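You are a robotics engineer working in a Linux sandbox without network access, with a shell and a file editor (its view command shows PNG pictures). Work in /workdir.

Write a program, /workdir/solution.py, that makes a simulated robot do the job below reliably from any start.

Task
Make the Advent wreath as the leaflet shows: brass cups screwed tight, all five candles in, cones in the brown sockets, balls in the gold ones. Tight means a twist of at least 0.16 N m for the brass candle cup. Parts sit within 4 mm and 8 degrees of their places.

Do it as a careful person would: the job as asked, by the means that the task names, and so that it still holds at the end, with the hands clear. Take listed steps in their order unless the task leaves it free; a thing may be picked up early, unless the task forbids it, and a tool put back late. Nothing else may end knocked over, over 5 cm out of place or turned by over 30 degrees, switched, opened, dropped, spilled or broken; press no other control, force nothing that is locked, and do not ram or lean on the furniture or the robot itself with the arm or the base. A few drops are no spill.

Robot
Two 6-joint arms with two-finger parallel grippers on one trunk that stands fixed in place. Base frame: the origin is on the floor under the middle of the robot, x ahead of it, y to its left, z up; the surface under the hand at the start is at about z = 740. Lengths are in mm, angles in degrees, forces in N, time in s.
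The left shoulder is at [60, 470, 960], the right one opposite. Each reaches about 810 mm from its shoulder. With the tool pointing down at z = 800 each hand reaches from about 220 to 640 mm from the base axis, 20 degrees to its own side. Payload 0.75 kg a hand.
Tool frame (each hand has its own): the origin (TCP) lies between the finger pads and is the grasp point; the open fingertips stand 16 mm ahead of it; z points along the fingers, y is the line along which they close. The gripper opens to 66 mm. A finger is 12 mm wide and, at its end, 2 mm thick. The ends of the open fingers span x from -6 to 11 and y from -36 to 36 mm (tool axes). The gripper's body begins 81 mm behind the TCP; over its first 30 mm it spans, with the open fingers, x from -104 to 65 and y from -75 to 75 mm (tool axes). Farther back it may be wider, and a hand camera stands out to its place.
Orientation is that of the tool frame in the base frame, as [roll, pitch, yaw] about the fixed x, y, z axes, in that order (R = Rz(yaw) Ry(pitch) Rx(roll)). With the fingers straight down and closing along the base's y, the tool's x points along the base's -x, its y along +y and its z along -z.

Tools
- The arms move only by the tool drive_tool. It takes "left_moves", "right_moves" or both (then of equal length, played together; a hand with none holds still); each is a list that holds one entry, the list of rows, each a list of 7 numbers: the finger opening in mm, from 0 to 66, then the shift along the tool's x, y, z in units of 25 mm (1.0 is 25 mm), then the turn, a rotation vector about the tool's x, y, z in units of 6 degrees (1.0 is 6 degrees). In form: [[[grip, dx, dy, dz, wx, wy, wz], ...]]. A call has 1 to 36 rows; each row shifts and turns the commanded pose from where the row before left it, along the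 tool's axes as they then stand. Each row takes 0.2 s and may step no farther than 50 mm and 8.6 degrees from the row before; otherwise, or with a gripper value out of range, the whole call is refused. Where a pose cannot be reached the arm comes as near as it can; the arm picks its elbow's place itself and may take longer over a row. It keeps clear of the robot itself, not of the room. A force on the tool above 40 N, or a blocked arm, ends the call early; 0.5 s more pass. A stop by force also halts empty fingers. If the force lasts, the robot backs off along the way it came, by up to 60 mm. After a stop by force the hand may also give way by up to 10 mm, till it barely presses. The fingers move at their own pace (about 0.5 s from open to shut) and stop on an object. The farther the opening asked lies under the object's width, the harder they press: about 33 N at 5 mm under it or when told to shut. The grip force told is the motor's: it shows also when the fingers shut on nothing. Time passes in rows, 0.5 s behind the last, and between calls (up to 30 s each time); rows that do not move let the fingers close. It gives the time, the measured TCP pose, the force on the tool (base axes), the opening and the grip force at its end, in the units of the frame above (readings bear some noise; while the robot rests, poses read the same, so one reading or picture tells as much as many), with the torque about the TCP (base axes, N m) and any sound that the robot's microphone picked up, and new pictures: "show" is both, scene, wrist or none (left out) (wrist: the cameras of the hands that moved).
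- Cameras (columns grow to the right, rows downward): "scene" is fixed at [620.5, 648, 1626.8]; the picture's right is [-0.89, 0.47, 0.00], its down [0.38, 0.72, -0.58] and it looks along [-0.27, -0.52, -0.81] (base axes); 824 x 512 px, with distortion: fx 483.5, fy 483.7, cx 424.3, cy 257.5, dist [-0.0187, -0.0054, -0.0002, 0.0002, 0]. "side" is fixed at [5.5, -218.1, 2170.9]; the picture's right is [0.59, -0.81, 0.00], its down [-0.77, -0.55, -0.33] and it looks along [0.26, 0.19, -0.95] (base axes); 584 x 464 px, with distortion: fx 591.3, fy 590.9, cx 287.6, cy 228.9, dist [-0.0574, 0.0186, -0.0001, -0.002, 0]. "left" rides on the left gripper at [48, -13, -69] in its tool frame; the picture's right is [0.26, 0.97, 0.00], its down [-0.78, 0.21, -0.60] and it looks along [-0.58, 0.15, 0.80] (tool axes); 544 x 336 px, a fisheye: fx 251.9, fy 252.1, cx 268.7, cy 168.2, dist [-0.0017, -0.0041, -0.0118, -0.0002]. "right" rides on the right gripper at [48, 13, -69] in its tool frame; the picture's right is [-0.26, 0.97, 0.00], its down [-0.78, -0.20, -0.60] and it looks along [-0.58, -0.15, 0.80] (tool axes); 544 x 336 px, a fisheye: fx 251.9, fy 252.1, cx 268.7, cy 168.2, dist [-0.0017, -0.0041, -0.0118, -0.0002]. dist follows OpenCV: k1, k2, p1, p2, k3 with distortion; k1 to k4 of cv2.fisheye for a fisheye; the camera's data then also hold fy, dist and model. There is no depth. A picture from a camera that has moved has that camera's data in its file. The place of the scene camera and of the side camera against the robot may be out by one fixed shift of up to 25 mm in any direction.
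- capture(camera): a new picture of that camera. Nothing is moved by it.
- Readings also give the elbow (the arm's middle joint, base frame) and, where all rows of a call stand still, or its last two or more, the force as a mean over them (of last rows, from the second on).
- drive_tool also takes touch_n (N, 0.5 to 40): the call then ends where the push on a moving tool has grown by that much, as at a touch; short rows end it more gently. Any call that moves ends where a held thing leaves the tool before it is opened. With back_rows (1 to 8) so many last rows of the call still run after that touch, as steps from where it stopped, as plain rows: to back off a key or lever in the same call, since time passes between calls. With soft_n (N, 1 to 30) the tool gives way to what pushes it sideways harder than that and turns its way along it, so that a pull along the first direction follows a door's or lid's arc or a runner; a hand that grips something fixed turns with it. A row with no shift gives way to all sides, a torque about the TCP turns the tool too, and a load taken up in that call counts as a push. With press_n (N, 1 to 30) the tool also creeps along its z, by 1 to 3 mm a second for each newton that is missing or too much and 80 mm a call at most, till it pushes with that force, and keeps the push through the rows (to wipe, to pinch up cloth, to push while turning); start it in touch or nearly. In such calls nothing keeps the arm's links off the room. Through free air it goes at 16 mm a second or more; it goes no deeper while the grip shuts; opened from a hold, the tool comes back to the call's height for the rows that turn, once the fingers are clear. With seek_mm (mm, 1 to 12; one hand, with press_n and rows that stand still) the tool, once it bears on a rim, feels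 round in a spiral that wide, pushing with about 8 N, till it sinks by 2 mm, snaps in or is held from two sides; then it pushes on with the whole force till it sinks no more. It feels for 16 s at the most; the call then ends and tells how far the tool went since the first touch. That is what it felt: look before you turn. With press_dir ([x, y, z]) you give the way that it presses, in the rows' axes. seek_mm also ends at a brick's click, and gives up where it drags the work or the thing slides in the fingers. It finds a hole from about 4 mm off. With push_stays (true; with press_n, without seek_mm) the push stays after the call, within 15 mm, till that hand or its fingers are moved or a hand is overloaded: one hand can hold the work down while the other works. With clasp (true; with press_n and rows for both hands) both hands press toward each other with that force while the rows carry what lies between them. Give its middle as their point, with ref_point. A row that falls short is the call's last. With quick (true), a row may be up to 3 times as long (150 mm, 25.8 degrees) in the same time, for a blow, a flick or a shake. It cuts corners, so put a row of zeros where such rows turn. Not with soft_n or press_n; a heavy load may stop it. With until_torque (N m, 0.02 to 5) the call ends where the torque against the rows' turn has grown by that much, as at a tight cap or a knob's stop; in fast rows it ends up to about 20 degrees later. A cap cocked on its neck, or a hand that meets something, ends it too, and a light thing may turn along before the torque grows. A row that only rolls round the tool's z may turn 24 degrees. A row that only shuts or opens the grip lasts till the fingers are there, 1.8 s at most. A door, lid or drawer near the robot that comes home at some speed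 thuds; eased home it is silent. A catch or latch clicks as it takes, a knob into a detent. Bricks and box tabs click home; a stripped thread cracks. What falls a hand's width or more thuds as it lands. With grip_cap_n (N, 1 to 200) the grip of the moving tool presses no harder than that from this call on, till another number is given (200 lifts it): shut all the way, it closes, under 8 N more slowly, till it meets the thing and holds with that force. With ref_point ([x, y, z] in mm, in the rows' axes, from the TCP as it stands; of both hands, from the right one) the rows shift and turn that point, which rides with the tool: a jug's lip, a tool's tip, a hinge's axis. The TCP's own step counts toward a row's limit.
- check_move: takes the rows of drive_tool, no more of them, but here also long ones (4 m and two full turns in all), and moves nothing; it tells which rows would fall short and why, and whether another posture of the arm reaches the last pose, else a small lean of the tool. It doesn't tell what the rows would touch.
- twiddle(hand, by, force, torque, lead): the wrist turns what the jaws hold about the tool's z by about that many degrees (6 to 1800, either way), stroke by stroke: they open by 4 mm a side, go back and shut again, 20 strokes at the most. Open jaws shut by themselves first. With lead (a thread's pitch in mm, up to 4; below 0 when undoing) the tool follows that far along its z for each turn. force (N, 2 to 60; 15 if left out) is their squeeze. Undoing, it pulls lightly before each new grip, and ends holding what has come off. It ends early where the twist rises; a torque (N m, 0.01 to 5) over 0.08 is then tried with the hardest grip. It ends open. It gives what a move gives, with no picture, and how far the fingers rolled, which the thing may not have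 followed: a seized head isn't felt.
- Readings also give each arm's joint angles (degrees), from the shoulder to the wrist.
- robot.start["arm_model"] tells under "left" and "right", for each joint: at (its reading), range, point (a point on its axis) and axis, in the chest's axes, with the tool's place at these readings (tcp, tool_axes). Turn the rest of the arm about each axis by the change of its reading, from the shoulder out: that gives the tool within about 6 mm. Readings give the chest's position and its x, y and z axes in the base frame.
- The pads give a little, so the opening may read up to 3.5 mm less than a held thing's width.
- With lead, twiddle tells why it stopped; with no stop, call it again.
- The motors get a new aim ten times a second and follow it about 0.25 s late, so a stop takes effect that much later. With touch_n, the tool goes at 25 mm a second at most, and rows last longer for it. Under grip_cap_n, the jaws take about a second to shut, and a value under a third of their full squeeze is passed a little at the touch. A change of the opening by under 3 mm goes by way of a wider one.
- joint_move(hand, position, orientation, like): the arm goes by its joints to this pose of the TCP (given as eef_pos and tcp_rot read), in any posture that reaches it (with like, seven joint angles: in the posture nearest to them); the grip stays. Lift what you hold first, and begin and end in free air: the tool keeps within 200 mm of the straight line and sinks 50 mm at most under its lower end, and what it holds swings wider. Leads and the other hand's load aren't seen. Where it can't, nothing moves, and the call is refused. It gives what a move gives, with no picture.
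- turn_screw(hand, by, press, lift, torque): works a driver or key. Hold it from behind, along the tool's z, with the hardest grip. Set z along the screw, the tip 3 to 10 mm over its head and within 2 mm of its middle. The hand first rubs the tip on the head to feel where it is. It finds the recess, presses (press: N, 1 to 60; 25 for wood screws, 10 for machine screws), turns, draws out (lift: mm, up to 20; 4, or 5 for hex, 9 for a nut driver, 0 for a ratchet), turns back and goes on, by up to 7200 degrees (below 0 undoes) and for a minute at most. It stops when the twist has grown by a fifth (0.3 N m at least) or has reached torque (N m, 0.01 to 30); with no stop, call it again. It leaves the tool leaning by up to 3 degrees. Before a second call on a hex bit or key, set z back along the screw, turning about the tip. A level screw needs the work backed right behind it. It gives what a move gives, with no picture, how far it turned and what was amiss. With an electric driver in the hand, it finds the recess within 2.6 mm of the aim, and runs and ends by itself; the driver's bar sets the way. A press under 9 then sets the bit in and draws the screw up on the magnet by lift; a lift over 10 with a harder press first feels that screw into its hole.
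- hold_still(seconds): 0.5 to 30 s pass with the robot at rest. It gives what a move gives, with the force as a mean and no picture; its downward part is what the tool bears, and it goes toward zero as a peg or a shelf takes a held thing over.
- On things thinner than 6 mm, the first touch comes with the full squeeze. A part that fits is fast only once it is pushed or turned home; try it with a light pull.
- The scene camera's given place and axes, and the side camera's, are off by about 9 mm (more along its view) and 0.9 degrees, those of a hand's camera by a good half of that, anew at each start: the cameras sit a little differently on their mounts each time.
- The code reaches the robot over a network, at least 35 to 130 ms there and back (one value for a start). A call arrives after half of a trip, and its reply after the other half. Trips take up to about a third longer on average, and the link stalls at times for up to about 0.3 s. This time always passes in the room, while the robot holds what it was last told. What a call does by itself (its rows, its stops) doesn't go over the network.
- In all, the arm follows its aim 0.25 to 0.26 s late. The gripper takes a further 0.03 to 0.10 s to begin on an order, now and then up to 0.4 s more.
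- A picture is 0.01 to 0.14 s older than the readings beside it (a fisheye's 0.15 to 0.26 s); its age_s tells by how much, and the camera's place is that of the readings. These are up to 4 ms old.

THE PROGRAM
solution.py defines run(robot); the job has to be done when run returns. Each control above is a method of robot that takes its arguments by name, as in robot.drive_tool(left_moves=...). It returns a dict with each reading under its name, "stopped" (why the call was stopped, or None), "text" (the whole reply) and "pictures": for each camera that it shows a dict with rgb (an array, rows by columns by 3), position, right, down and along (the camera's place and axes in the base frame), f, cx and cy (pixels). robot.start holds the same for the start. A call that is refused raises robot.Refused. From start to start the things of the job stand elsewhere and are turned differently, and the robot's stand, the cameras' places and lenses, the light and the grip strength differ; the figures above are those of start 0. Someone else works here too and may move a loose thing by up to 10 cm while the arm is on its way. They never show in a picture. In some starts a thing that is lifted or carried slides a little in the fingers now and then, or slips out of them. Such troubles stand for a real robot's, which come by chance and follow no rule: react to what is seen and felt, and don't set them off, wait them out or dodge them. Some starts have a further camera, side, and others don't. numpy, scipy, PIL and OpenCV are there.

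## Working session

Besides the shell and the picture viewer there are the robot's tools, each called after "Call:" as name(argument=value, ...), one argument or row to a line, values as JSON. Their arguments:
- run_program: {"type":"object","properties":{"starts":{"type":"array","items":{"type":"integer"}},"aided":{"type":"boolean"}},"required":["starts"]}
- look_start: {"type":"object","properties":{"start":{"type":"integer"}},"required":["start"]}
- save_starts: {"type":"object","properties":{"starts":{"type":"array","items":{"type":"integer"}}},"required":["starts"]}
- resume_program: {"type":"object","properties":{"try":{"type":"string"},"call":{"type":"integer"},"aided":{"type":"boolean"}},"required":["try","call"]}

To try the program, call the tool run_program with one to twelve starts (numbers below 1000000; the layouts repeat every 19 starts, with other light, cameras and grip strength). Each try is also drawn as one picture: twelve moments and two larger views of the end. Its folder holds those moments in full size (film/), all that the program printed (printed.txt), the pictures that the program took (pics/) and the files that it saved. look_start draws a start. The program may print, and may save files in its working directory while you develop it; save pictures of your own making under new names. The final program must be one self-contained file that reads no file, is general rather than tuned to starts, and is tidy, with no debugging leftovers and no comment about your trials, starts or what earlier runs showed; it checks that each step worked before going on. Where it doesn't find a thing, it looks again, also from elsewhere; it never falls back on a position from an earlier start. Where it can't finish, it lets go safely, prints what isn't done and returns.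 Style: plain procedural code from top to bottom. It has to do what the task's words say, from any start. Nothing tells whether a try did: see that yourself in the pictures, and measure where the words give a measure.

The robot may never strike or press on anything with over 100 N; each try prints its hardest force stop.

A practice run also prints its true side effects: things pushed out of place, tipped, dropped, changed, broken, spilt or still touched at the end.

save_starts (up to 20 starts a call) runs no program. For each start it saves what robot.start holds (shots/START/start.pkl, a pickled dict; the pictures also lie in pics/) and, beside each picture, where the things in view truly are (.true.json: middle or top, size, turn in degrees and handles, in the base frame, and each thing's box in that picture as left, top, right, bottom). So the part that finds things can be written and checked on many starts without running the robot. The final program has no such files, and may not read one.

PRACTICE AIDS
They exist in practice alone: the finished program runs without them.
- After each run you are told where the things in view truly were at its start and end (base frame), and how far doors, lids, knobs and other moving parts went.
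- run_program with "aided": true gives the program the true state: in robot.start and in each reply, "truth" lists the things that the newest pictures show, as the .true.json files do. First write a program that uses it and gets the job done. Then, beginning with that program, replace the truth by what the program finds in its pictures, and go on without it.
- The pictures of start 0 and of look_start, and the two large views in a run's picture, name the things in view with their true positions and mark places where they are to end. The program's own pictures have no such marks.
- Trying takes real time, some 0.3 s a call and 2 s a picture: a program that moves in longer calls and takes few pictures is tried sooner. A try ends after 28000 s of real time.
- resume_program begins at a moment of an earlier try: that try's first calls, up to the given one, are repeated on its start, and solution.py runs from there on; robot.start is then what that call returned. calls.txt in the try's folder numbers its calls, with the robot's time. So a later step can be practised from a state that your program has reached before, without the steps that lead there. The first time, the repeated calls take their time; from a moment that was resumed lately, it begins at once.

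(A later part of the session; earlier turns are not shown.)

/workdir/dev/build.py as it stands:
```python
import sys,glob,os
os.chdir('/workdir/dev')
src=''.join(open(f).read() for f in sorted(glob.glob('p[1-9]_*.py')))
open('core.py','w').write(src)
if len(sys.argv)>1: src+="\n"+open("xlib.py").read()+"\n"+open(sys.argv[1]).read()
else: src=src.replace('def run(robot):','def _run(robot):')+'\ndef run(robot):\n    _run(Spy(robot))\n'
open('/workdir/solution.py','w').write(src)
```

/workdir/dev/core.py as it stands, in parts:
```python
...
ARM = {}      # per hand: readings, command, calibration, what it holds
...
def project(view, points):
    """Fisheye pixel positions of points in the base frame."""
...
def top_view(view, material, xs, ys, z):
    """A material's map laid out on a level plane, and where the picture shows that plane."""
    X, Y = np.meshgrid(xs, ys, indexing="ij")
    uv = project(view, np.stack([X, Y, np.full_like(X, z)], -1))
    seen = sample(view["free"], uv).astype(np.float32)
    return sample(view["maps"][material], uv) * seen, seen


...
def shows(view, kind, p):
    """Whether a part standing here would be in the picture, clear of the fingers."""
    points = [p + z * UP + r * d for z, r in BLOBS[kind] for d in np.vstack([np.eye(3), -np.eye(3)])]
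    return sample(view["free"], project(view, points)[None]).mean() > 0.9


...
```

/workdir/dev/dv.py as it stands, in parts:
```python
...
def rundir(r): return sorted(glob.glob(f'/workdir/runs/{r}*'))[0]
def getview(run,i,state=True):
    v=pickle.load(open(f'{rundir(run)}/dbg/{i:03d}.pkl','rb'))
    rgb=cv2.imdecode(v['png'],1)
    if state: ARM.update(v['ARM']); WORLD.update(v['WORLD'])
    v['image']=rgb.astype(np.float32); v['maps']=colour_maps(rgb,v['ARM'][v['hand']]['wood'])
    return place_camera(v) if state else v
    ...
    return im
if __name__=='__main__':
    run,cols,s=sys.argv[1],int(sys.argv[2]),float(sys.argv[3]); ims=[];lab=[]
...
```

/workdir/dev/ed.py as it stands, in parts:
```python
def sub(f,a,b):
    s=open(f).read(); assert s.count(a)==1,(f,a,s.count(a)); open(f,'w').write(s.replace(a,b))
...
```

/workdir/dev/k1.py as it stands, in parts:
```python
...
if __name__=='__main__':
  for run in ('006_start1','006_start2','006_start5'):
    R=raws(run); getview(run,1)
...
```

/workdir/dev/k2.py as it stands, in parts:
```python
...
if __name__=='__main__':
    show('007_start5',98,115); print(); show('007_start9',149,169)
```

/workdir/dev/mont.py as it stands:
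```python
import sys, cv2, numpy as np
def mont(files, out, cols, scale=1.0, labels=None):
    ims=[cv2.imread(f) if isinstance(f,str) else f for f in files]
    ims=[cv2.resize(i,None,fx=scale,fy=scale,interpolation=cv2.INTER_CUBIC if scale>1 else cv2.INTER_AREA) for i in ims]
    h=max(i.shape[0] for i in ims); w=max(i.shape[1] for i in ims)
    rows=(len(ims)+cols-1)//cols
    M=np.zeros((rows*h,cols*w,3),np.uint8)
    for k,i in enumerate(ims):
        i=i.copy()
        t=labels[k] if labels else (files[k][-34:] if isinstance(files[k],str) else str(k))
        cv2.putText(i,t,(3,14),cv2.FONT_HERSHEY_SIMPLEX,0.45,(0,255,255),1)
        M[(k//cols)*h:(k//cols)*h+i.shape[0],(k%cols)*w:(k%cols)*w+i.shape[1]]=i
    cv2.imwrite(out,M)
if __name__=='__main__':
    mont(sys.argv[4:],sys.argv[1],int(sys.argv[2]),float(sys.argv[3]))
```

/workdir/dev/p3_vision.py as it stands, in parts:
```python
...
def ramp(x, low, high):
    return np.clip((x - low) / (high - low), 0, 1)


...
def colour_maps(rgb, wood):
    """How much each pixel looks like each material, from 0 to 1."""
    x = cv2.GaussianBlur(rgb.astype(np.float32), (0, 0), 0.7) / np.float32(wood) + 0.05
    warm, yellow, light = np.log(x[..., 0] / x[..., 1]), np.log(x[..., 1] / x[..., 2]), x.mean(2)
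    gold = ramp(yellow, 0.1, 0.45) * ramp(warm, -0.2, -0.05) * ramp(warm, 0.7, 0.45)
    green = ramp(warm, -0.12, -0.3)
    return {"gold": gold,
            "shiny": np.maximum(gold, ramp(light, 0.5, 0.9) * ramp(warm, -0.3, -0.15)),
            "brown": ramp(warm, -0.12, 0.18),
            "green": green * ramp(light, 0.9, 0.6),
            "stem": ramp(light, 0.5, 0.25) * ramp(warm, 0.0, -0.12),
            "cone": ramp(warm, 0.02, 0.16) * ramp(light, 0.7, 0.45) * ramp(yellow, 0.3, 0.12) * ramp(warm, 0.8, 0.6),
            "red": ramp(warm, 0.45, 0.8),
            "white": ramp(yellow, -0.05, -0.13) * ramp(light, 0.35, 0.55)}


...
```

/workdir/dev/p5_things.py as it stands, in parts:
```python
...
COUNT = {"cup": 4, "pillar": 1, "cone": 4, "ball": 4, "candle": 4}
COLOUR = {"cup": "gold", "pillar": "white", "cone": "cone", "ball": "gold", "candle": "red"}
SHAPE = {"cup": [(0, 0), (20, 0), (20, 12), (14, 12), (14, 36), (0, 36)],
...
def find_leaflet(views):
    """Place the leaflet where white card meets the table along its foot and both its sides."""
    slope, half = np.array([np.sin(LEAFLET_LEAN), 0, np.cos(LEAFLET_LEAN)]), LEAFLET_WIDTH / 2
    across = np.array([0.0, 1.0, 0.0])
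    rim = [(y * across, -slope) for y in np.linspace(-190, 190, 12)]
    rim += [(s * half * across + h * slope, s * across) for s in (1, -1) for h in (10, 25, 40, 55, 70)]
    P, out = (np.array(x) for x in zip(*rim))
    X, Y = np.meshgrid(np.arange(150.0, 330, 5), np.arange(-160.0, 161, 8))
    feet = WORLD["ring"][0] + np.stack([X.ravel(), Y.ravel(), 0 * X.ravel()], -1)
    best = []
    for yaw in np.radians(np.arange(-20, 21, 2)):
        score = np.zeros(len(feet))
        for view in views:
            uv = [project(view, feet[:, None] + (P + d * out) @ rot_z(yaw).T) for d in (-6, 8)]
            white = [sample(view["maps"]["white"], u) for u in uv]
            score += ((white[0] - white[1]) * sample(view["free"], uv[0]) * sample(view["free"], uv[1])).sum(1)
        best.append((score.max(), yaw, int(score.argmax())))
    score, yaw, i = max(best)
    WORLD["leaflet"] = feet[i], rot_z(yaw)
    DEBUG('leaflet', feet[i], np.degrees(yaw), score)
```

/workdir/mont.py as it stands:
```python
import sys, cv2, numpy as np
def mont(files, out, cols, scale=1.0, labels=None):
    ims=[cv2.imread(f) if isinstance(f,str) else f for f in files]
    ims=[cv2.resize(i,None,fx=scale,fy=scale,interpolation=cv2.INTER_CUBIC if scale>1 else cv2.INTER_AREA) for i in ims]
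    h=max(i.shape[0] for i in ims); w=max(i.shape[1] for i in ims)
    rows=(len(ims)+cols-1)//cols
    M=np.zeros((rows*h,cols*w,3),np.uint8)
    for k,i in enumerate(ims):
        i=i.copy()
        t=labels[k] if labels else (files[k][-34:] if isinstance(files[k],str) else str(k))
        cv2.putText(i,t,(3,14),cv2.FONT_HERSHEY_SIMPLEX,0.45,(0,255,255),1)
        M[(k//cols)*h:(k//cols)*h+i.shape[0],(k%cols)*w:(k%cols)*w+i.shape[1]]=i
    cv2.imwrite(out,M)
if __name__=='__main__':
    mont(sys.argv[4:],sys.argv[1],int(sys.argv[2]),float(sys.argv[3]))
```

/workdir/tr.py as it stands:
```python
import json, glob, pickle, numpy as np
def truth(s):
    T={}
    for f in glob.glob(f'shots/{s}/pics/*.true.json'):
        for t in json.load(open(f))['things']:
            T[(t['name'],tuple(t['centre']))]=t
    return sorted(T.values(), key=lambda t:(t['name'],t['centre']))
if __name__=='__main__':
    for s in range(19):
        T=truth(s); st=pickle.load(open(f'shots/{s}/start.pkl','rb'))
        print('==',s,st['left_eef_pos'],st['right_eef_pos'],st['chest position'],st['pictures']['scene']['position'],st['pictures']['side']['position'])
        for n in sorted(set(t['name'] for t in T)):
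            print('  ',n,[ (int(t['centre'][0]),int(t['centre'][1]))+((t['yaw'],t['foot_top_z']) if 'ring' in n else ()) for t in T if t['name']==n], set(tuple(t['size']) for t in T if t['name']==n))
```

```bash
cd /workdir/runs; for s in 0 9; do echo == $s; grep -v -e ' cal ' -e survey -e parts -e follow 011_start$s/debug.txt | cut -c1-260; done
```

```text
== 0
c85 t99  leaflet [606.76  19.36 740.  ] 4.00 78.70
c85 t99 #26 end
c85 t99  pick cup [ 280.98 -502.55  740.  ] 0 (14.0, np.float64(-8.37905158520559))
c88 t110 #27 right locate cup [n105 s0.91 p[ 280.6 -502.3  740.5] sp[0.2 0.1 0.5]] [ 280.98 -502.55  740.  ]
c92 t113 #28 right locate cup [n158 s0.96 p[ 279.9 -502.3  740.5] sp[0.1 0.1 0.2]] [ 280.58 -502.35  740.  ]
c92 t113     miss [ 2.46  0.05 -2.49]
c93 t114     miss [2.17 0.02 1.6 ]
c94 t114     miss [-0.44 -0.18  1.83]
c98 t118 #29 right held cup [n101 s0.95 p[ 278.9 -500.5  819.5] sp[0.8 0.4 0.6]] [ 0.51  0.03 32.17] [ 1.    0.03 32.54] [-0.01  0.   -1.  ] 27.90
c98 t118  place 8 0 (np.float64(9.955122618672362), np.float64(57.888871466927746))
c101 t123 #30 right held cup [n76 s0.71 p[304.8 -73.8 834.4] sp[0.5 0.5 0.4]] [ 1.    0.03 32.54] [ 1.67 -0.17 31.87] [-0.02  0.01 -1.  ] 27.90
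c101 t123 #30 right ring [n169 s0.94 p[391.6  11.4 739.9] sp[0.2 0.2 0.3]] [ 0.02 -0.08  0.94]
c104 t126 #31 right held cup [n102 s0.94 p[305.9 -75.6 812.3] sp[0.5 0.5 0.4]] [ 1.67 -0.17 31.87] [ 1.75 -0.23 31.51] [-0.03  0.01 -1.  ] 27.90
c104 t126 #31 right ring [n166 s0.91 p[391.6  11.3 740. ] sp[0.2 0.2 0.2]] [0.06 0.04 0.99]
c104 t126     miss [ 1.01 -0.53 -4.88]
c105 t126     miss [-0.35 -0.17  0.73]
c106 t128  enter 0 [ 0.43  0.74 -1.23] [-2.2  -4.1   8.   -0.19  0.08  0.05]
c107 t128     miss [0.52 0.54 2.51]
c108 t129     miss [0.4  0.29 1.7 ]
c109 t130     miss [0.4  0.29 1.61]
c110 t131     miss [0.4 0.3 1.5]
c111 t132  enter 1 [-0.63 -0.05 -4.42] [-3.3  -4.6   4.4  -0.01  0.01 -0.03]
c112 t133  down 24 [-0.53 -0.05 26.08] [-1.2  -3.5   8.5  -0.12  0.08 -0.02] 27.90 []
c114 t134 #32 on stud [('fir wreat', [392.0, 12.0, 759.0], -179.0, 0, [740.0, 778.0])]
c118 t147  stroke [ 58.07  34.55  91.27   0.29  53.01 149.38] [-1.    1.6  56.91] [ 0.4   1.1  -0.6  -0.07 -0.04  0.08] 27.90 None
c120 t148 #33 after [('fir wreat', [392.0, 12.0, 759.0], -179.0, 0, [740.0, 778.0])]
c124 t164  stroke [ 58.11  34.6   91.28   0.18  52.91 149.31] [-0.89  1.72 56.41] [ 2.2   0.4   0.4  -0.09 -0.08  0.12] 28.20 None
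c126 t165 #34 after [('fir wreat', [392.0, 12.0, 759.0], -180.0, 0, [740.0, 778.0])]
c130 t183  stroke [ 58.18  34.66  91.29   0.31  53.03 149.1 ] [-1.99  1.62 55.9 ] [-0.5  -1.   -0.4  -0.02 -0.16  0.11] 27.30 None
c132 t184 #35 after [('fir wreat', [391.0, 11.0, 759.0], -180.0, 0, [740.0, 778.0])]
c136 t198  stroke [58.22 34.69 91.29  0.49 53.27 42.82] [-3.19  1.32 55.72] [-1.2  -0.2   1.4  -0.03  0.   -0.29] 27.50 stopped in row 24 (right hand): the torque grew by the amount asked; the commanded pose is now the measured one
c138 t199 #36 after [('fir wreat', [392.0, 12.0, 759.0], -180.0, 0, [740.0, 778.0])]
c139 t200  more 42.83 44.13 [ 1.2   1.   -6.3  -0.1   0.02  0.28] []
c140 t201  more 44.04 45.63 [ 0.5   0.1  -6.   -0.17  0.    0.27] []
c141 t201  [('fir wreat', [391.0, 12.0, 759.0], -180.0, 0, [740.0, 778.0])]
c142 t201  more 45.63 47.13 [ 0.3   1.3  -4.7  -0.17  0.04  0.32] []
c143 t202  more 46.99 48.63 [ 1.4   1.6  -5.8  -0.21  0.03  0.31] []
c144 t203  more 48.48 50.13 [ 1.6   2.4  -6.3  -0.2  -0.02  0.32] []
c145 t203  [('fir wreat', [392.0, 13.0, 759.0], 180.0, 0, [740.0, 779.0])]
c146 t204  more 50.03 51.63 [-1.4  -0.4  -6.1   0.07 -0.05  0.29] []
c147 t204  more 51.67 53.13 [ 1.2   2.6  -6.   -0.2   0.03  0.33] []
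c148 t205  more 53.05 54.63 [-0.4  -0.8  -6.4   0.05 -0.06  0.36] []
c149 t205  [('fir wreat', [392.0, 12.0, 760.0], 179.0, 0, [740.0, 779.0])]
c150 t206  more 55.91 57.63 [ 0.    2.9  -6.2  -0.18  0.02  0.35] []
c151 t207  more 58.90 60.63 [ 1.5   1.3  -6.6   0.01 -0.04  0.35] []
c152 t208  more 62.10 63.63 [ 0.4  -0.9  -4.7   0.03 -0.05  0.38] []
c153 t208  [('fir wreat', [393.0, 11.0, 760.0], 178.0, 0, [740.0, 780.0])]
c154 t208  more 65.03 66.63 [-2.2  -1.   -5.7   0.01 -0.07  0.41] []
c155 t209  more 67.95 69.63 [ 0.7   3.1  -5.1  -0.3   0.08  0.33] []
c156 t210  more 70.87 72.63 [ 0.5   1.7  -5.4  -0.07 -0.06  0.39] []
c157 t210  [('fir wreat', [402.0, 1.0, 760.0], 172.0, 0, [740.0, 780.0])]
c161 t213 #37 placed [n92 s0.89 p[304.5 -73.1 763.2] sp[0.3 0.2 1.1]] [306.88 -76.45 739.93] [-1.03 -1.76  0.  ] [('fir wreat', [402.0, 1.0, 759.0], 172.0, 0, [740.0, 778.0])]
c161 t213  pick pillar [ 379. -416.  740.] 20 (13.25, np.float64(39.60789044032736))
c164 t220 #38 right locate pillar [n17 s0.20 p[ 375.4 -420.3  739.8] sp[1.2 1.2 1. ]] [ 379. -416.  740.]
c168 t223 #39 right locate pillar [n0 s0.00 p[ 379. -416.  740.] sp[2.5 2.5 1. ]] [ 379. -416.  740.]
c168 t223     miss [-4.42 -7.33 -6.67]
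c169 t224     miss [-3.85 -4.17 -1.5 ]
c170 t225     miss [-4.48 -3.94 -2.31]
c171 t226     miss [-5.21 -3.43 -2.96]
c176 t230 #40 right held pillar [n35 s0.19 p[ 384.3 -412.4  866.2] sp[1.5 1.4 0.9]] [42.14 -1.41 75.96] [44.28 -1.39 78.55] [-0.43  0.02 -0.9 ] 48.60
c176 t230  place 12 20 None
== 9
c85 t99  leaflet [598.08 143.54 740.  ] -4.00 79.74
c85 t99 #26 end
c85 t99  pick cup [ 331. -510.  740.] 0 (14.0, np.float64(-8.396317276638024))
c88 t109 #27 right locate cup [n98 s0.88 p[ 333.4 -505.   741.7] sp[0.2 0.2 0.5]] [ 331. -510.  740.]
c92 t112 #28 right locate cup [n100 s0.65 p[ 333.5 -505.3  742. ] sp[0.2 0.1 0.4]] [ 333.36 -504.97  740.  ]
c92 t112     miss [ 3.78 -1.32 -2.52]
c93 t113     miss [ 2.03 -0.58  1.79]
c94 t114     miss [ 0.76 -0.84  1.67]
c98 t117 #29 right held cup [n81 s0.92 p[ 334.3 -504.4  821.9] sp[0.9 0.4 0.7]] [-0.77  0.19 32.34] [-0.05 -0.38 30.68] [-0.02 -0.   -1.  ] 27.60
c98 t117  place 8 0 (np.float64(11.813339045401335), np.float64(56.00267135786548))
c101 t122 #30 right held cup [n68 s0.76 p[310.3 -90.4 834.3] sp[0.5 0.5 0.5]] [-0.05 -0.38 30.68] [ 0.57 -0.45 30.16] [-0.04 -0.   -1.  ] 27.60
c101 t122 #30 right ring [n134 s0.94 p[403.7  -9.1 740.1] sp[0.3 0.2 0.3]] [-0.01 -0.09 -1.58]
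c104 t124 #31 right held cup [n83 s0.92 p[313.6 -93.8 812.1] sp[0.5 0.4 0.4]] [ 0.57 -0.45 30.16] [ 0.61 -0.63 30.05] [-0.04 -0.   -1.  ] 27.60
c104 t124 #31 right ring [n104 s0.84 p[404.   -9.2 740.2] sp[0.3 0.2 0.3]] [ 0.03 -0.06 -1.58]
c104 t124     miss [ 1.85  1.08 -4.51]
c105 t125     miss [-0.13 -0.37  1.23]
c106 t126  enter 0 [ 0.3   0.08 -1.84] [-2.7  -4.5   7.5  -0.16  0.13 -0.06]
c107 t127     miss [0.89 0.72 2.86]
c108 t128     miss [0.89 0.61 2.38]
c109 t128     miss [0.71 0.23 1.68]
c110 t129     miss [0.72 0.14 1.47]
c111 t130  enter 1 [ 0.18 -0.44 -4.61] [-2.   -4.3   4.2  -0.08  0.2   0.02]
c112 t131  down 24 [ 0.18 -0.32 25.9 ] [-2.8  -4.    6.8  -0.01  0.22  0.07] 27.60 []
c114 t132 #32 on stud [('fir wreat', [398.0, -11.0, 759.0], -91.0, 0, [740.0, 778.0]), ('brass can', [309.0, -95.0, 783.0], -21.0, 0, [765.0, 801.0])]
c118 t147  stroke [ 58.48  33.77  94.26  -7.64  52.33 149.49] [-0.95  1.05 56.11] [ 0.2  -1.2  -0.7  -0.15  0.    0.08] 28.20 None
c120 t148 #33 after [('fir wreat', [398.0, -10.0, 759.0], -92.0, 0, [740.0, 778.0]), ('brass can', [309.0, -94.0, 782.0], 62.0, 0, [764.0, 800.0])]
c124 t164  stroke [ 58.68  33.82  94.12  -7.73  52.18 149.56] [-1.3   2.9  56.33] [ 0.   -1.1  -0.6   0.01 -0.04  0.09] 27.60 None
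c126 t165 #34 after [('fir wreat', [398.0, -10.0, 759.0], -92.0, 0, [740.0, 778.0]), ('brass can', [309.0, -93.0, 782.0], 127.0, 0, [764.0, 800.0])]
c130 t184  stroke [ 58.93  33.88  93.87  -7.71  52.11 149.81] [-2.05  5.44 56.84] [ 0.1   1.2  -0.8  -0.04  0.05  0.04] 27.30 None
c132 t185 #35 after [('fir wreat', [398.0, -9.0, 759.0], -93.0, 0, [740.0, 778.0]), ('brass can', [308.0, -91.0, 781.0], -171.0, 0, [763.0, 799.0])]
c136 t200  stroke [59.21 33.93 93.71 -7.72 52.35 55.07] [-3.9   6.79 57.16] [ 1.5   0.6   1.9  -0.15  0.01 -0.22] 27.30 stopped in row 24 (right hand): the torque grew by the amount asked; the commanded pose is now the measured one
c138 t201 #36 after [('fir wreat', [400.0, -7.0, 759.0], -93.0, 0, [740.0, 779.0]), ('brass can', [308.0, -88.0, 781.0], -14.0, 0, [763.0, 799.0])]
c139 t202  more 55.30 56.51 [-0.4  -0.8  -5.9  -0.2   0.04  0.21] []
c140 t203  more 56.91 58.01 [-0.4  -1.3  -6.2  -0.12  0.01  0.23] []
c141 t203  [('fir wreat', [400.0, -6.0, 760.0], -94.0, 0, [740.0, 779.0]), ('brass can', [308.0, -87.0, 781.0], -16.0, 0, [763.0, 799.0])]
c142 t204  more 58.58 59.51 [-0.1  -0.4  -4.7  -0.22  0.06  0.2 ] []
c143 t205  more 59.73 61.01 [-0.5  -0.6  -6.4  -0.17 -0.06  0.33] []
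c144 t206  more 61.22 62.51 [ 0.7   1.5  -5.3  -0.08 -0.07  0.27] []
c145 t206  [('fir wreat', [400.0, -5.0, 760.0], -94.0, 0, [740.0, 780.0]), ('brass can', [308.0, -85.0, 782.0], -19.0, 0, [764.0, 800.0])]
c146 t206  more 62.37 64.01 [ 0.2   0.9  -5.6  -0.14 -0.08  0.31] []
c147 t207  more 63.95 65.51 [ 0.5   0.8  -5.9  -0.14 -0.12  0.28] []
c148 t208  more 65.44 67.01 [ 0.7   1.   -5.1  -0.25 -0.03  0.34] []
c149 t208  [('fir wreat', [400.0, -6.0, 760.0], -94.0, 0, [740.0, 780.0]), ('brass can', [308.0, -85.0, 782.0], -23.0, 0, [764.0, 800.0])]
c150 t209  more 68.44 70.01 [-0.3  -0.4  -5.2  -0.2  -0.05  0.36] []
c151 t210  more 71.95 73.01 [ 0.9   2.2  -4.2  -0.25  0.05  0.26] []
c152 t210  more 74.78 76.01 [-1.    1.2  -5.5  -0.21 -0.09  0.37] []
c153 t210  [('fir wreat', [403.0, -9.0, 760.0], -96.0, 0, [740.0, 781.0]), ('brass can', [308.0, -85.0, 782.0], -29.0, 0, [764.0, 800.0])]
c154 t211  more 77.58 79.01 [-1.2   1.6  -5.4  -0.21 -0.03  0.36] []
c155 t212  more 80.45 82.01 [-1.7   0.2  -5.5  -0.2  -0.09  0.39] []
c156 t213  more 84.23 85.01 [ 0.2   1.1  -5.   -0.36  0.11  0.27] []
c157 t213  [('fir wreat', [408.0, -17.0, 760.0], -101.0, 1, [740.0, 781.0]), ('brass can', [308.0, -85.0, 782.0], -37.0, 1, [764.0, 801.0])]
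c161 t216 #37 placed [n16 s0.17 p[316.8 -91.5 762.9] sp[0.8 1.5 1.8]] [315.3  -93.09 740.05] [-0.06  0.31  0.  ] [('fir wreat', [408.0, -17.0, 759.0], -101.0, 0, [740.0, 778.0]), ('brass can', [307.0, -85.0, 780.0], -37.0, 0, [762.0, 798.0])]
c161 t216  pick pillar [ 223. -459.  740.] 20 (np.float64(5.678406352723584), np.float64(-11.139267375116727))
c164 t221 #38 right locate pillar [n0 s0.00 p[ 223. -459.  740.] sp[6. 6. 1.]] [ 223. -459.  740.]
c168 t224 #39 right locate pillar [n0 s0.00 p[ 223. -459.  740.] sp[2.5 2.5 1. ]] [ 223. -459.  740.]
c168 t224     miss [ -6.91  -4.78 -31.3 ]
c169 t225     miss [ -8.8   -5.14 -31.24]
c170 t226     miss [ -8.68  -5.02 -30.99]
c171 t226     miss [ -8.57  -4.95 -30.89]
c176 t230 #40 right held pillar [n0 s0.00 p[ 222.9 -451.2  871.3] sp[2.  0.8 2. ]] [ 47.4   -1.68 104.67] [ 47.4   -1.68 104.67] [-0.35  0.02 -0.94] 0.10
c176 t230  place 12 20 None
```

```bash
cd /workdir/dev; grep -h parts ../runs/011_start*/debug.txt | cut -c1-1500; sed -n '100,125p' ../runs/011_start0/replies.txt | cut -c1-200; python3 dv.py 011_start0 3 1 38r 39r 40r 11r 12r 22r
```

```text
c85 t99  parts [('cup', [281.0, -503.0], 0.83, True), ('candle', [483.0, -239.0], 0.8, True), ('candle', [483.0, -294.0], 0.78, True), ('candle', [485.0, -405.0], 0.78, True), ('ball', [490.0, 511.0], 0.74, True), ('ball', [469.0, 220.0], 0.73, True), ('candle', [483.0, -351.0], 0.72, True), ('cone', [266.0, 459.0], 0.67, True), ('cup', [406.0, -285.0], 0.66, True), ('ball', [570.0, 418.0], 0.64, True), ('ball', [585.0, 323.0], 0.61, True), ('cup', [636.0, -257.0], 0.5, True), ('cone', [428.0, 461.0], 0.48, True), ('cone', [225.0, 222.0], 0.46, True), ('cone', [350.0, 249.0], 0.41, True), ('cup', [612.0, 333.0], 0.39, False), ('ball', [386.0, -300.0], 0.38, False), ('cup',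 [501.0, 522.0], 0.27, False), ('cup', [478.0, 215.0], 0.25, False), ('cup', [593.0, 415.0], 0.25, False), ('candle', [524.0, -398.0], 0.23, False), ('cup', [214.0, -315.0], 0.2, True), ('ball', [280.0, -496.0], 0.19, False), ('ball', [606.0, -258.0], 0.15, False), ('candle', [514.0, -308.0], 0.13, False), ('candle', [467.0, -332.0], 0.11, False), ('candle', [545.0, -394.0], 0.08, False), ('candle', [575.0, -388.0], 0.03, False), ('pillar', [615.0, -171.0], 0.03, False), ('pillar', [389.0, -411.0], 0.03, False), ('cup', [502.0, -340.0], 0.03, False), ('ball', [309.0, -116.0], 0.02, False), ('pillar', [598.0, 132.0], 0.02, False), ('ball', [210.0, -349.0], 0.02, False), ('cone', [531.0, -312.0], 0.02, False), ('pillar', [606.0, -79.0], 0.02, False), ('cone', [485.0, -381.0], 0.02, False), ('pillar', [558.0, -
c85 t99  parts [('candle', [461.0, -240.0], 0.78, True), ('cup', [334.0, -506.0], 0.77, True), ('ball', [431.0, 215.0], 0.71, True), ('ball', [464.0, 416.0], 0.69, True), ('cup', [640.0, -412.0], 0.69, True), ('candle', [451.0, -405.0], 0.68, True), ('cone', [341.0, 234.0], 0.68, True), ('ball', [281.0, 250.0], 0.67, True), ('cup', [313.0, -238.0], 0.66, True), ('ball', [498.0, 305.0], 0.65, True), ('cup', [370.0, -363.0], 0.63, True), ('candle', [455.0, -351.0], 0.62, True), ('cone', [498.0, 190.0], 0.61, True), ('candle', [459.0, -294.0], 0.56, True), ('cone', [603.0, 395.0], 0.56, True), ('cone', [259.0, 398.0], 0.46, True), ('cup', [435.0, 208.0], 0.31, False), ('cup', [471.0, 413.0], 0.25, False), ('ball', [354.0, -369.0], 0.22, False), ('cup', [284.0, 236.0], 0.22, False), ('ball', [323.0, -495.0], 0.18, False), ('ball', [306.0, -258.0], 0.15, False), ('cup', [509.0, 308.0], 0.14, False), ('candle', [482.0, -397.0], 0.12, False), ('candle', [470.0, -377.0], 0.11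, False), ('pillar', [227.0, -454.0], 0.11, False), ('candle', [443.0, -377.0], 0.1, False), ('ball', [615.0, -400.0], 0.1, False), ('pillar', [602.0, 324.0], 0.08, False), ('candle', [408.0, -279.0], 0.08, False), ('candle', [525.0, -387.0], 0.05, False), ('pillar', [602.0, 226.0], 0.03, False), ('pillar', [569.0, 35.0], 0.03, False), ('pillar', [559.0, -20.0], 0.02, False), ('cup', [433.0, -232.0], 0.02, False), ('ball', [416.0, -281.0], 0.02, False), ('cone', [464.0, -396.0], 0.01, False), ('pillar', [216.0, 4
c135 t189.6 drive_tool right {'right_moves': 1} pos[305.1, -73.7, 797.2] F[-2.0, -1.9, 0.2] T[-0.07, -0.1, -0.09] g27.5/32.9  
c136 t198.0 drive_tool right {'right_moves': 34, 'until_torque': 0.12} pos[303.8, -73.9, 796.8] F[-1.2, -0.2, 1.4] T[-0.03, 0.0, -0.29] g27.5/32.9 stopped in row 24 (right hand): the torque grew by th
c137 t199.0 drive_tool right {'right_moves': 2} pos[304.2, -74.1, 796.9] F[0.3, 0.1, -6.1] T[0.05, 0.16, -0.13] g27.5/32.7  
c139 t199.8 drive_tool right {'right_moves': 1} pos[304.1, -73.9, 797.1] F[1.2, 1.0, -6.3] T[-0.1, 0.02, 0.28] g27.5/33.4  
c140 t200.6 drive_tool right {'right_moves': 1} pos[303.8, -73.4, 797.2] F[0.5, 0.1, -6.0] T[-0.17, 0.0, 0.27] g27.5/33.0  
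c142 t201.4 drive_tool right {'right_moves': 1} pos[303.7, -73.4, 797.3] F[0.3, 1.3, -4.7] T[-0.17, 0.04, 0.32] g27.5/32.8  
c143 t202.1 drive_tool right {'right_moves': 1} pos[303.5, -73.1, 797.4] F[1.4, 1.6, -5.8] T[-0.21, 0.03, 0.31] g27.5/33.4  
c144 t202.9 drive_tool right {'right_moves': 1} pos[303.6, -72.2, 797.5] F[1.6, 2.4, -6.3] T[-0.2, -0.02, 0.32] g27.5/33.2  
c146 t203.7 drive_tool right {'right_moves': 1} pos[303.3, -72.6, 797.6] F[-1.4, -0.4, -6.1] T[0.07, -0.05, 0.29] g27.5/33.1  
c147 t204.5 drive_tool right {'right_moves': 1} pos[303.2, -71.7, 797.8] F[1.2, 2.6, -6.0] T[-0.2, 0.03, 0.33] g27.5/33.0  
c148 t205.3 drive_tool right {'right_moves': 1} pos[302.8, -72.1, 797.9] F[-0.4, -0.8, -6.4] T[0.05, -0.06, 0.36] g27.5/33.1  
c150 t206.1 drive_tool right {'right_moves': 1} pos[303.0, -71.3, 798.0] F[0.0, 2.9, -6.2] T[-0.18, 0.02, 0.35] g27.5/33.3  
c151 t206.8 drive_tool right {'right_moves': 1} pos[302.8, -71.6, 798.1] F[1.5, 1.3, -6.6] T[0.01, -0.04, 0.35] g27.5/32.9  
c152 t207.6 drive_tool right {'right_moves': 1} pos[302.7, -71.8, 798.3] F[0.4, -0.9, -4.7] T[0.03, -0.05, 0.38] g27.5/32.9  
c154 t208.4 drive_tool right {'right_moves': 1} pos[302.6, -72.2, 798.4] F[-2.2, -1.0, -5.7] T[0.01, -0.07, 0.41] g27.5/33.5  
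c155 t209.2 drive_tool right {'right_moves': 1} pos[303.2, -71.1, 798.6] F[0.7, 3.1, -5.1] T[-0.3, 0.08, 0.33] g27.5/32.8  
c156 t209.9 drive_tool right {'right_moves': 1} pos[303.2, -71.1, 798.6] F[0.5, 1.7, -5.4] T[-0.07, -0.06, 0.39] g27.5/33.5  
c158 t211.1 drive_tool right {'right_moves': 3} pos[304.3, -70.6, 799.7] F[-0.2, -0.4, -2.6] T[0.01, 0.07, -0.08] g44.5/0.0  
c159 t212.3 drive_tool right {'right_moves': 3} pos[307.2, -66.7, 844.6] F[-0.6, -0.3, -2.7] T[0.07, 0.0, -0.08] g44.5/0.1  
c160 t213.4 drive_tool right {'right_moves': 2} pos[308.0, -66.1, 846.1] F[1.0, -0.9, -3.2] T[0.01, 0.04, -0.06] g44.5/0.0  
c162 t219.1 drive_tool right {'right_moves': 24} pos[386.0, -410.1, 876.9] F[0.4, 1.2, 2.7] T[0.04, 0.04, -0.03] g66.3/0.1  
c163 t220.0 drive_tool right {'right_moves': 2} pos[389.6, -407.2, 879.4] F[-3.9, -0.7, 0.2] T[-0.03, 0.09, -0.02] g66.3/0.1  
c165 t220.9 drive_tool right {'right_moves': 1} pos[387.1, -411.4, 879.1] F[4.6, 0.1, -1.7] T[0.04, 0.01, -0.02] g66.3/0.1  
c166 t222.2 drive_tool right {'right_moves': 4} pos[383.7, -412.4, 830.4] F[0.6, 1.1, 1.0] T[0.02, 0.04, 0.0] g66.3/0.1  
c167 t223.2 drive_tool right {'right_moves': 2} pos[384.3, -409.2, 831.6] F[-1.5, 0.6, 0.2] T[-0.02, -0.03, -0.05] g66.3/0.1  
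c169 t224.2 drive_tool right {'right_moves': 2} pos[383.7, -412.5, 826.4] F[1.8, 0.7, 2.0] T[0.0, 0.04, 0.0] g66.3/0.1  
```

View /workdir/v/m1.png

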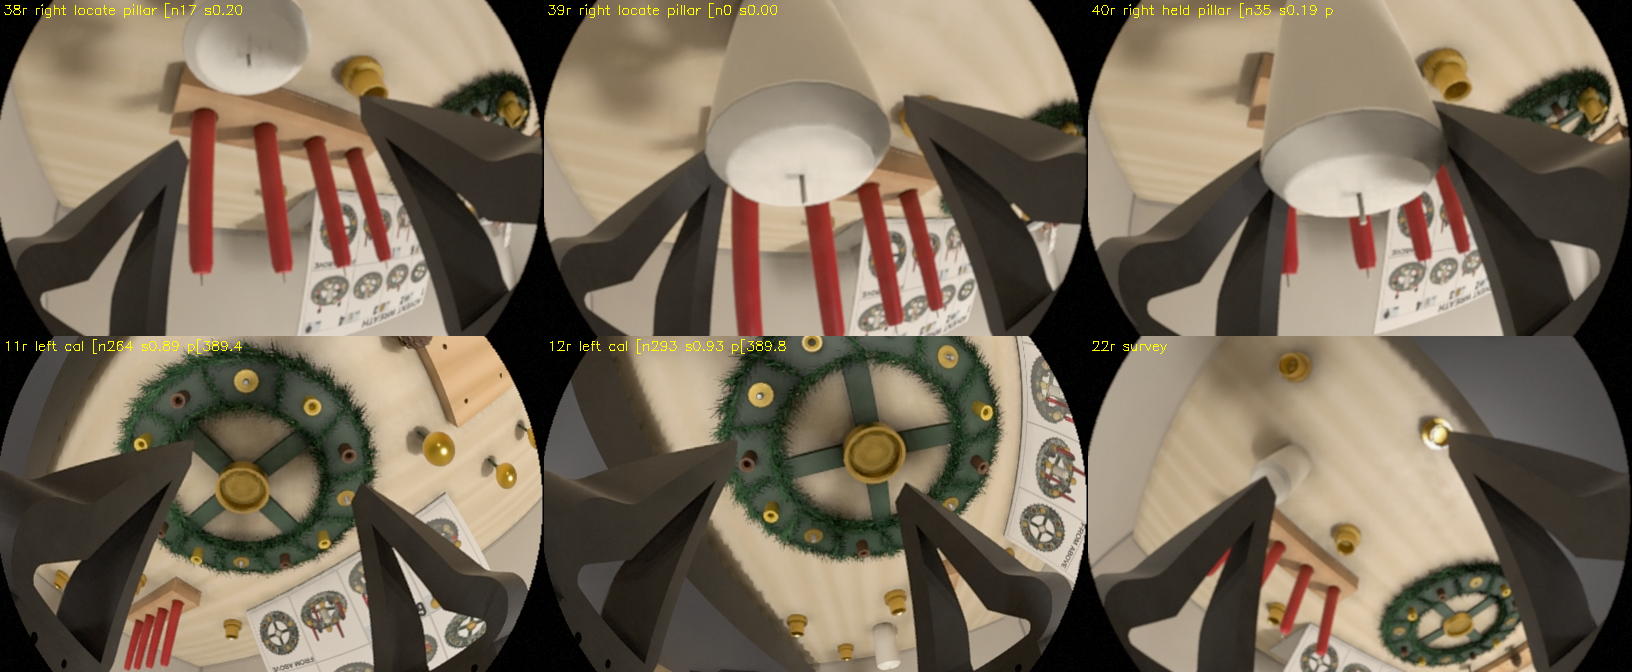

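```bash
cd /workdir/dev; python3 - <<'E'
import cv2,numpy as np
a=cv2.imread('/workdir/shots/0/pics/000_scene.png'); b=cv2.imread('/workdir/shots/9/pics/000_scene.png')
a=cv2.resize(a[60:420,150:700],None,fx=1.5,fy=1.5,interpolation=cv2.INTER_CUBIC); b=cv2.resize(b[60:420,150:700],None,fx=1.5,fy=1.5,interpolation=cv2.INTER_CUBIC)
cv2.imwrite('/workdir/v/m1.png',np.hstack([a,b]))
E
```

```text
(no output)
```

View /workdir/v/m1.png

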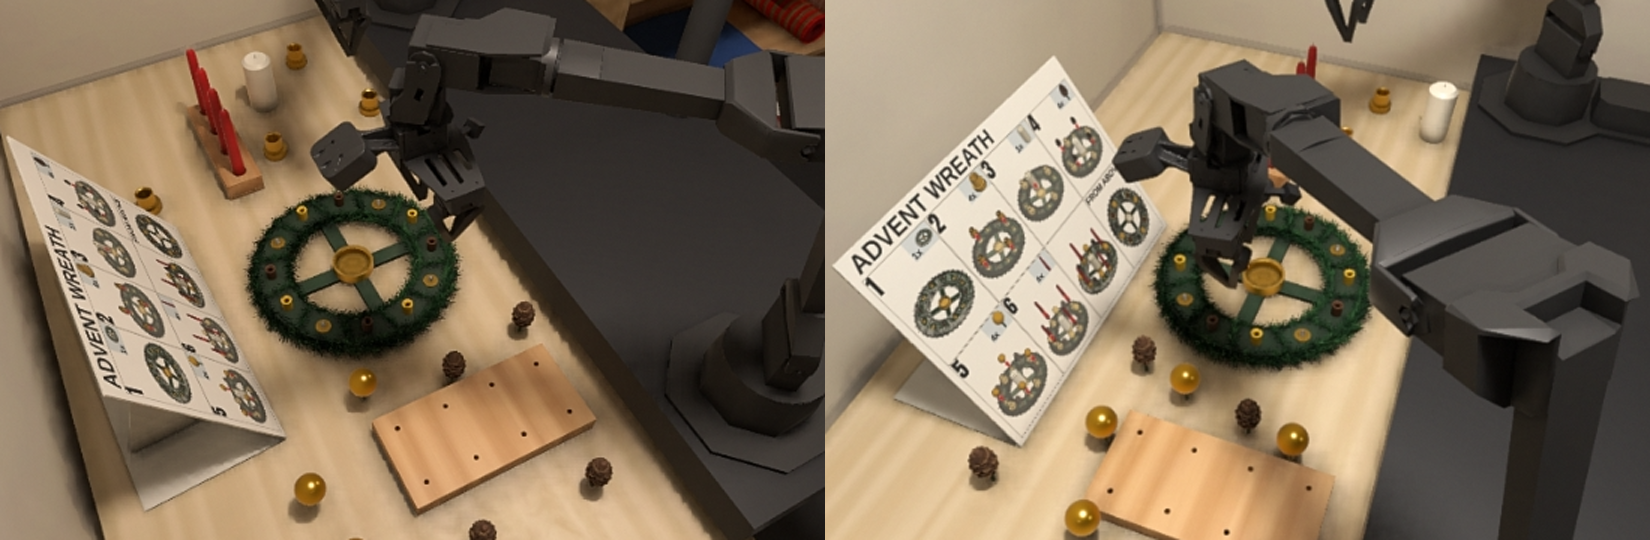

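```bash
cd /workdir/dev; ls ../runs; cat > c1.py <<'E'
from dv import *
import os; sys.path.insert(0,'/workdir'); os.chdir('/workdir'); from tr import truth; os.chdir('dev')
def surveys(run):
    ids=[int(l.split()[2][1:]) for l in open(rundir(run)+'/debug.txt') if ' survey' in l and '#' in l]
    return ids
def chroma(v):
    x=cv2.GaussianBlur(v['image'],(0,0),0.7)/np.float32(ARM[v['hand']]['wood'])+0.05
    return np.log(x[...,0]/x[...,1]),np.log(x[...,1]/x[...,2]),x.mean(2)
RUNS=['006_start1','006_start2','007_start5','011_start9','011_start0']
if __name__=='__main__':
  ims=[]
  for run in RUNS:
    s=int(run.split('start')[1]); T=truth(s); P=np.array([t['centre'] for t in T if 'pillar' in t['name']][0])
    vs=[getview(run,i) for i in surveys(run)]
    vs=sorted([v for v in vs if shows(v,'pillar',np.r_[P[:2],740])],key=lambda v:np.linalg.norm(v['c']-P))[:2]
    row=[]
    for v in vs+vs[:1]*(2-len(vs)):
        u=project(v,P).round().astype(int); w,y,l=chroma(v)
        def crop(a): return cv2.resize(cv2.getRectSubPix(np.float32(a),(90,90),(float(u[0]),float(u[1]))),None,fx=2,fy=2)
        g=lambda a:np.repeat(np.clip(crop(a),0,255)[...,None],3,2)
        row+=[np.dstack([crop(v['image'][:,:,k]) for k in (2,1,0)]),g(128+w*800),g(128+y*600),g(l*128)]
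    ims.append(np.hstack(row)); print(run,ARM['right']['wood'],ARM['left']['wood'])
  cv2.imwrite('/workdir/v/m1.png',np.vstack(ims))
E
python3 c1.py
```

```text
002_start0
003_start0
004_start0
004_start1
004_start3
005_start0
006_start1
006_start2
006_start5
007_start2
007_start5
007_start9
008_start5
009_start5
010_start0
010_start9
011_start0
011_start9Traceback (most recent call last):
  File "/workdir/dev/c1.py", line 13, in <module>
    s=int(run.split('start')[1]); T=truth(s); P=np.array([t['centre'] for t in T if 'pillar' in t['name']][0])
                                                         ~~~~~~~~~~~~~~~~~~~~~~~~~~~~~~~~~~~~~~~~~~~~~~~~~^^^
IndexError: list index out of range
```

View /workdir/v/m1.png

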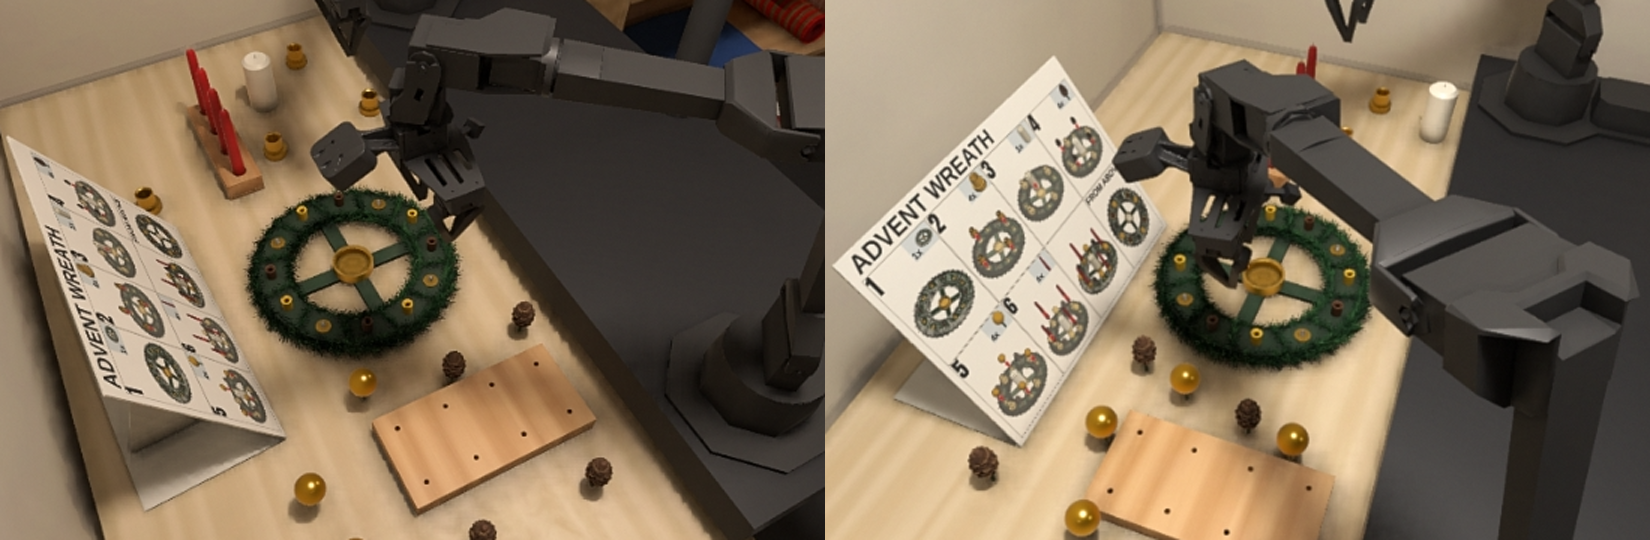

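```bash
cd /workdir/dev; sed -i "s#glob.glob(f'shots#glob.glob(f'/workdir/shots#" ../tr.py; sed -i "s#; os.chdir('/workdir'); from tr import truth; os.chdir('dev')#; from tr import truth#" c1.py; python3 c1.py
```

```text
006_start1 [149. 136. 113.] [182. 159. 122.]
006_start2 [153. 135. 109.] [184. 153. 116.]
007_start5 [146. 136. 110.] [168. 142. 111.]
011_start9 [159. 142. 112.] [165. 145. 108.]
011_start0 [156. 138. 111.] [170. 144. 115.][ WARN:0@4.029] global loadsave.cpp:1063 imwrite_ Unsupported depth image for selected encoder is fallbacked to CV_8U.
```

View /workdir/v/m1.png

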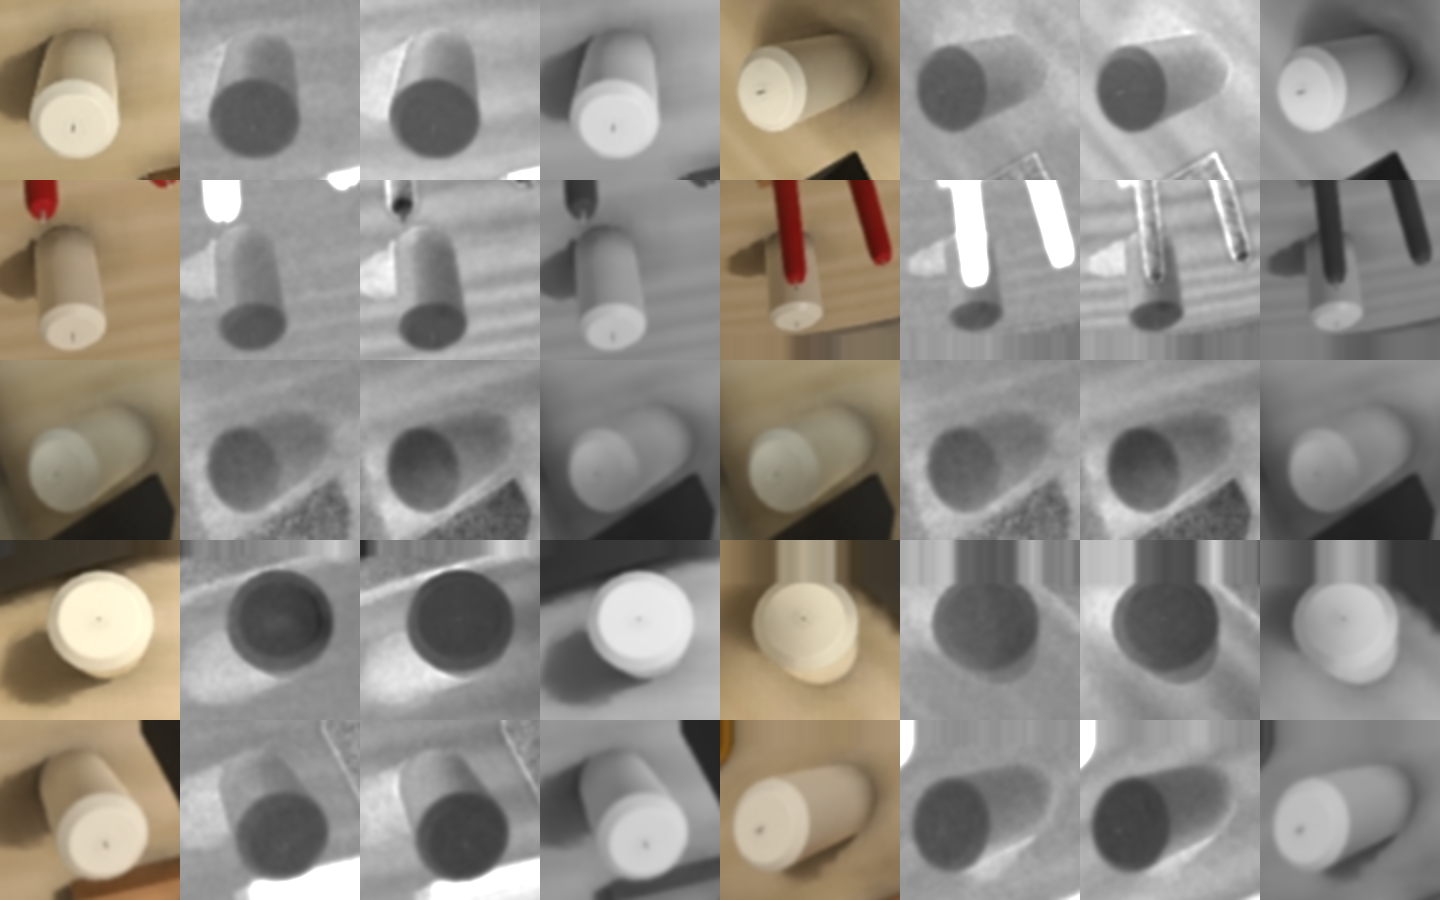

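```bash
cd /workdir/dev; cat m1.py m3.py | head -50; python3 - <<'E'
from ed import *
sub('p3_vision.py','''            "white": ramp(yellow, -0.05, -0.13) * ramp(light, 0.35, 0.55)}''','''            "timber": ramp(warm, 0.08, 0.16) * ramp(warm, 0.6, 0.45) * ramp(yellow, 0.45, 0.3) * ramp(light, 0.45, 0.6),
            "wax": ramp(warm + yellow, 0.08, -0.2) * ramp(light, 0.3, 0.5),
            "card": ramp(yellow, -0.05, -0.13) * ramp(light, 0.35, 0.55)}''')
sub('p5_things.py','"pillar": "white"','"pillar": "wax"')
sub('p5_things.py','view["maps"]["white"]','view["maps"]["card"]')
E
python3 build.py x3.py; cat > c2.py <<'E'
from c1 import *
ims=[]
for run in ('011_start0','011_start9','006_start1'):
  vs=[getview(run,i) for i in surveys(run)]
  xs,ys=np.arange(150.,760,2),np.arange(-650.,650,2)
  row=[]
  for z in (12,24):
    a=[top_view(v,'timber',xs,ys,740+z) for v in vs]
    row.append(255*sum(x[0] for x in a)/(sum(x[1] for x in a)+.1))
  ims.append(np.hstack(row))
cv2.imwrite('/workdir/v/m1.png',np.vstack(ims).astype(np.uint8))
E
python3 c2.py
```

```text
from dv import *
def ray(v,u):
    x=np.array([(u[0]-v['cx'])/v['f'],(u[1]-v['cy'])/v['fy']]); r=np.linalg.norm(x); a=r
    d=v['dist']
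    for _ in range(20):
        a2=a*a; a=r/(1+a2*(d[0]+a2*(d[1]+a2*(d[2]+a2*d[3]))))
    return v['R']@np.r_[x/r*np.sin(a),np.cos(a)]
def atz(v,u,z):
    d=ray(v,u); return v['c']+d*(z-v['c'][2])/d[2]
if __name__=='__main__':
    a=getview('005',28); b=getview('005',29)
    for name,ua,ub in (('shadow',[(300,838),(500,660),(700,520)],[(1100,925),(1250,815),(1380,735)]),('top',[(300,910),(500,775),(560,735)],[(1100,975),(1250,895),(1420,828)])):
        for z in (740,760,780,800,820,840):
            print(name,z,[atz(a,(u[0]/1.5,(u[1]-504)/1.5),z)[:2].round() for u in ua],[atz(b,((u[0]-816)/1.5,(u[1]-504)/1.5),z)[:2].round() for u in ub])
from dv import *
def unwrap(v,p,H,W=30,s=8):
    p=np.array(p,float); d=p-v['c']; d[2]=0; d=unit(d); a=np.cross(d,UP)
    r=np.arange(-W,W,1/s); z=np.arange(H,-10,-1/s)
    P=p+r[None,:,None]*a+z[:,None,None]*UP
    im=sample(v['image'],project(v,P)); im=np.ascontiguousarray((255*(im/255)**.7).astype(np.uint8)[:,:,::-1])
    for k in range(-W,W,5): cv2.line(im,(int((k+W)*s),0),(int((k+W)*s),im.shape[0]),(255,255,0) if k else (0,255,0),1)
    for k in range(0,H,10): cv2.line(im,(0,int((H-k)*s)),(im.shape[1],int((H-k)*s)),(255,255,0),1); cv2.putText(im,str(k),(0,int((H-k)*s)),0,.4,(0,255,255))
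    print(v['c']-p)
    return im
if __name__=='__main__':
    ims=[unwrap(getview('005',25),[349.5,248.5,740],100,s=9),unwrap(getview('005',27),[482.5,-238,746],165,s=6),unwrap(getview('005',27),[480,-294,746],165,s=6)]
    mont(ims,'/workdir/v/m1.png',3,1,['']*4)
```

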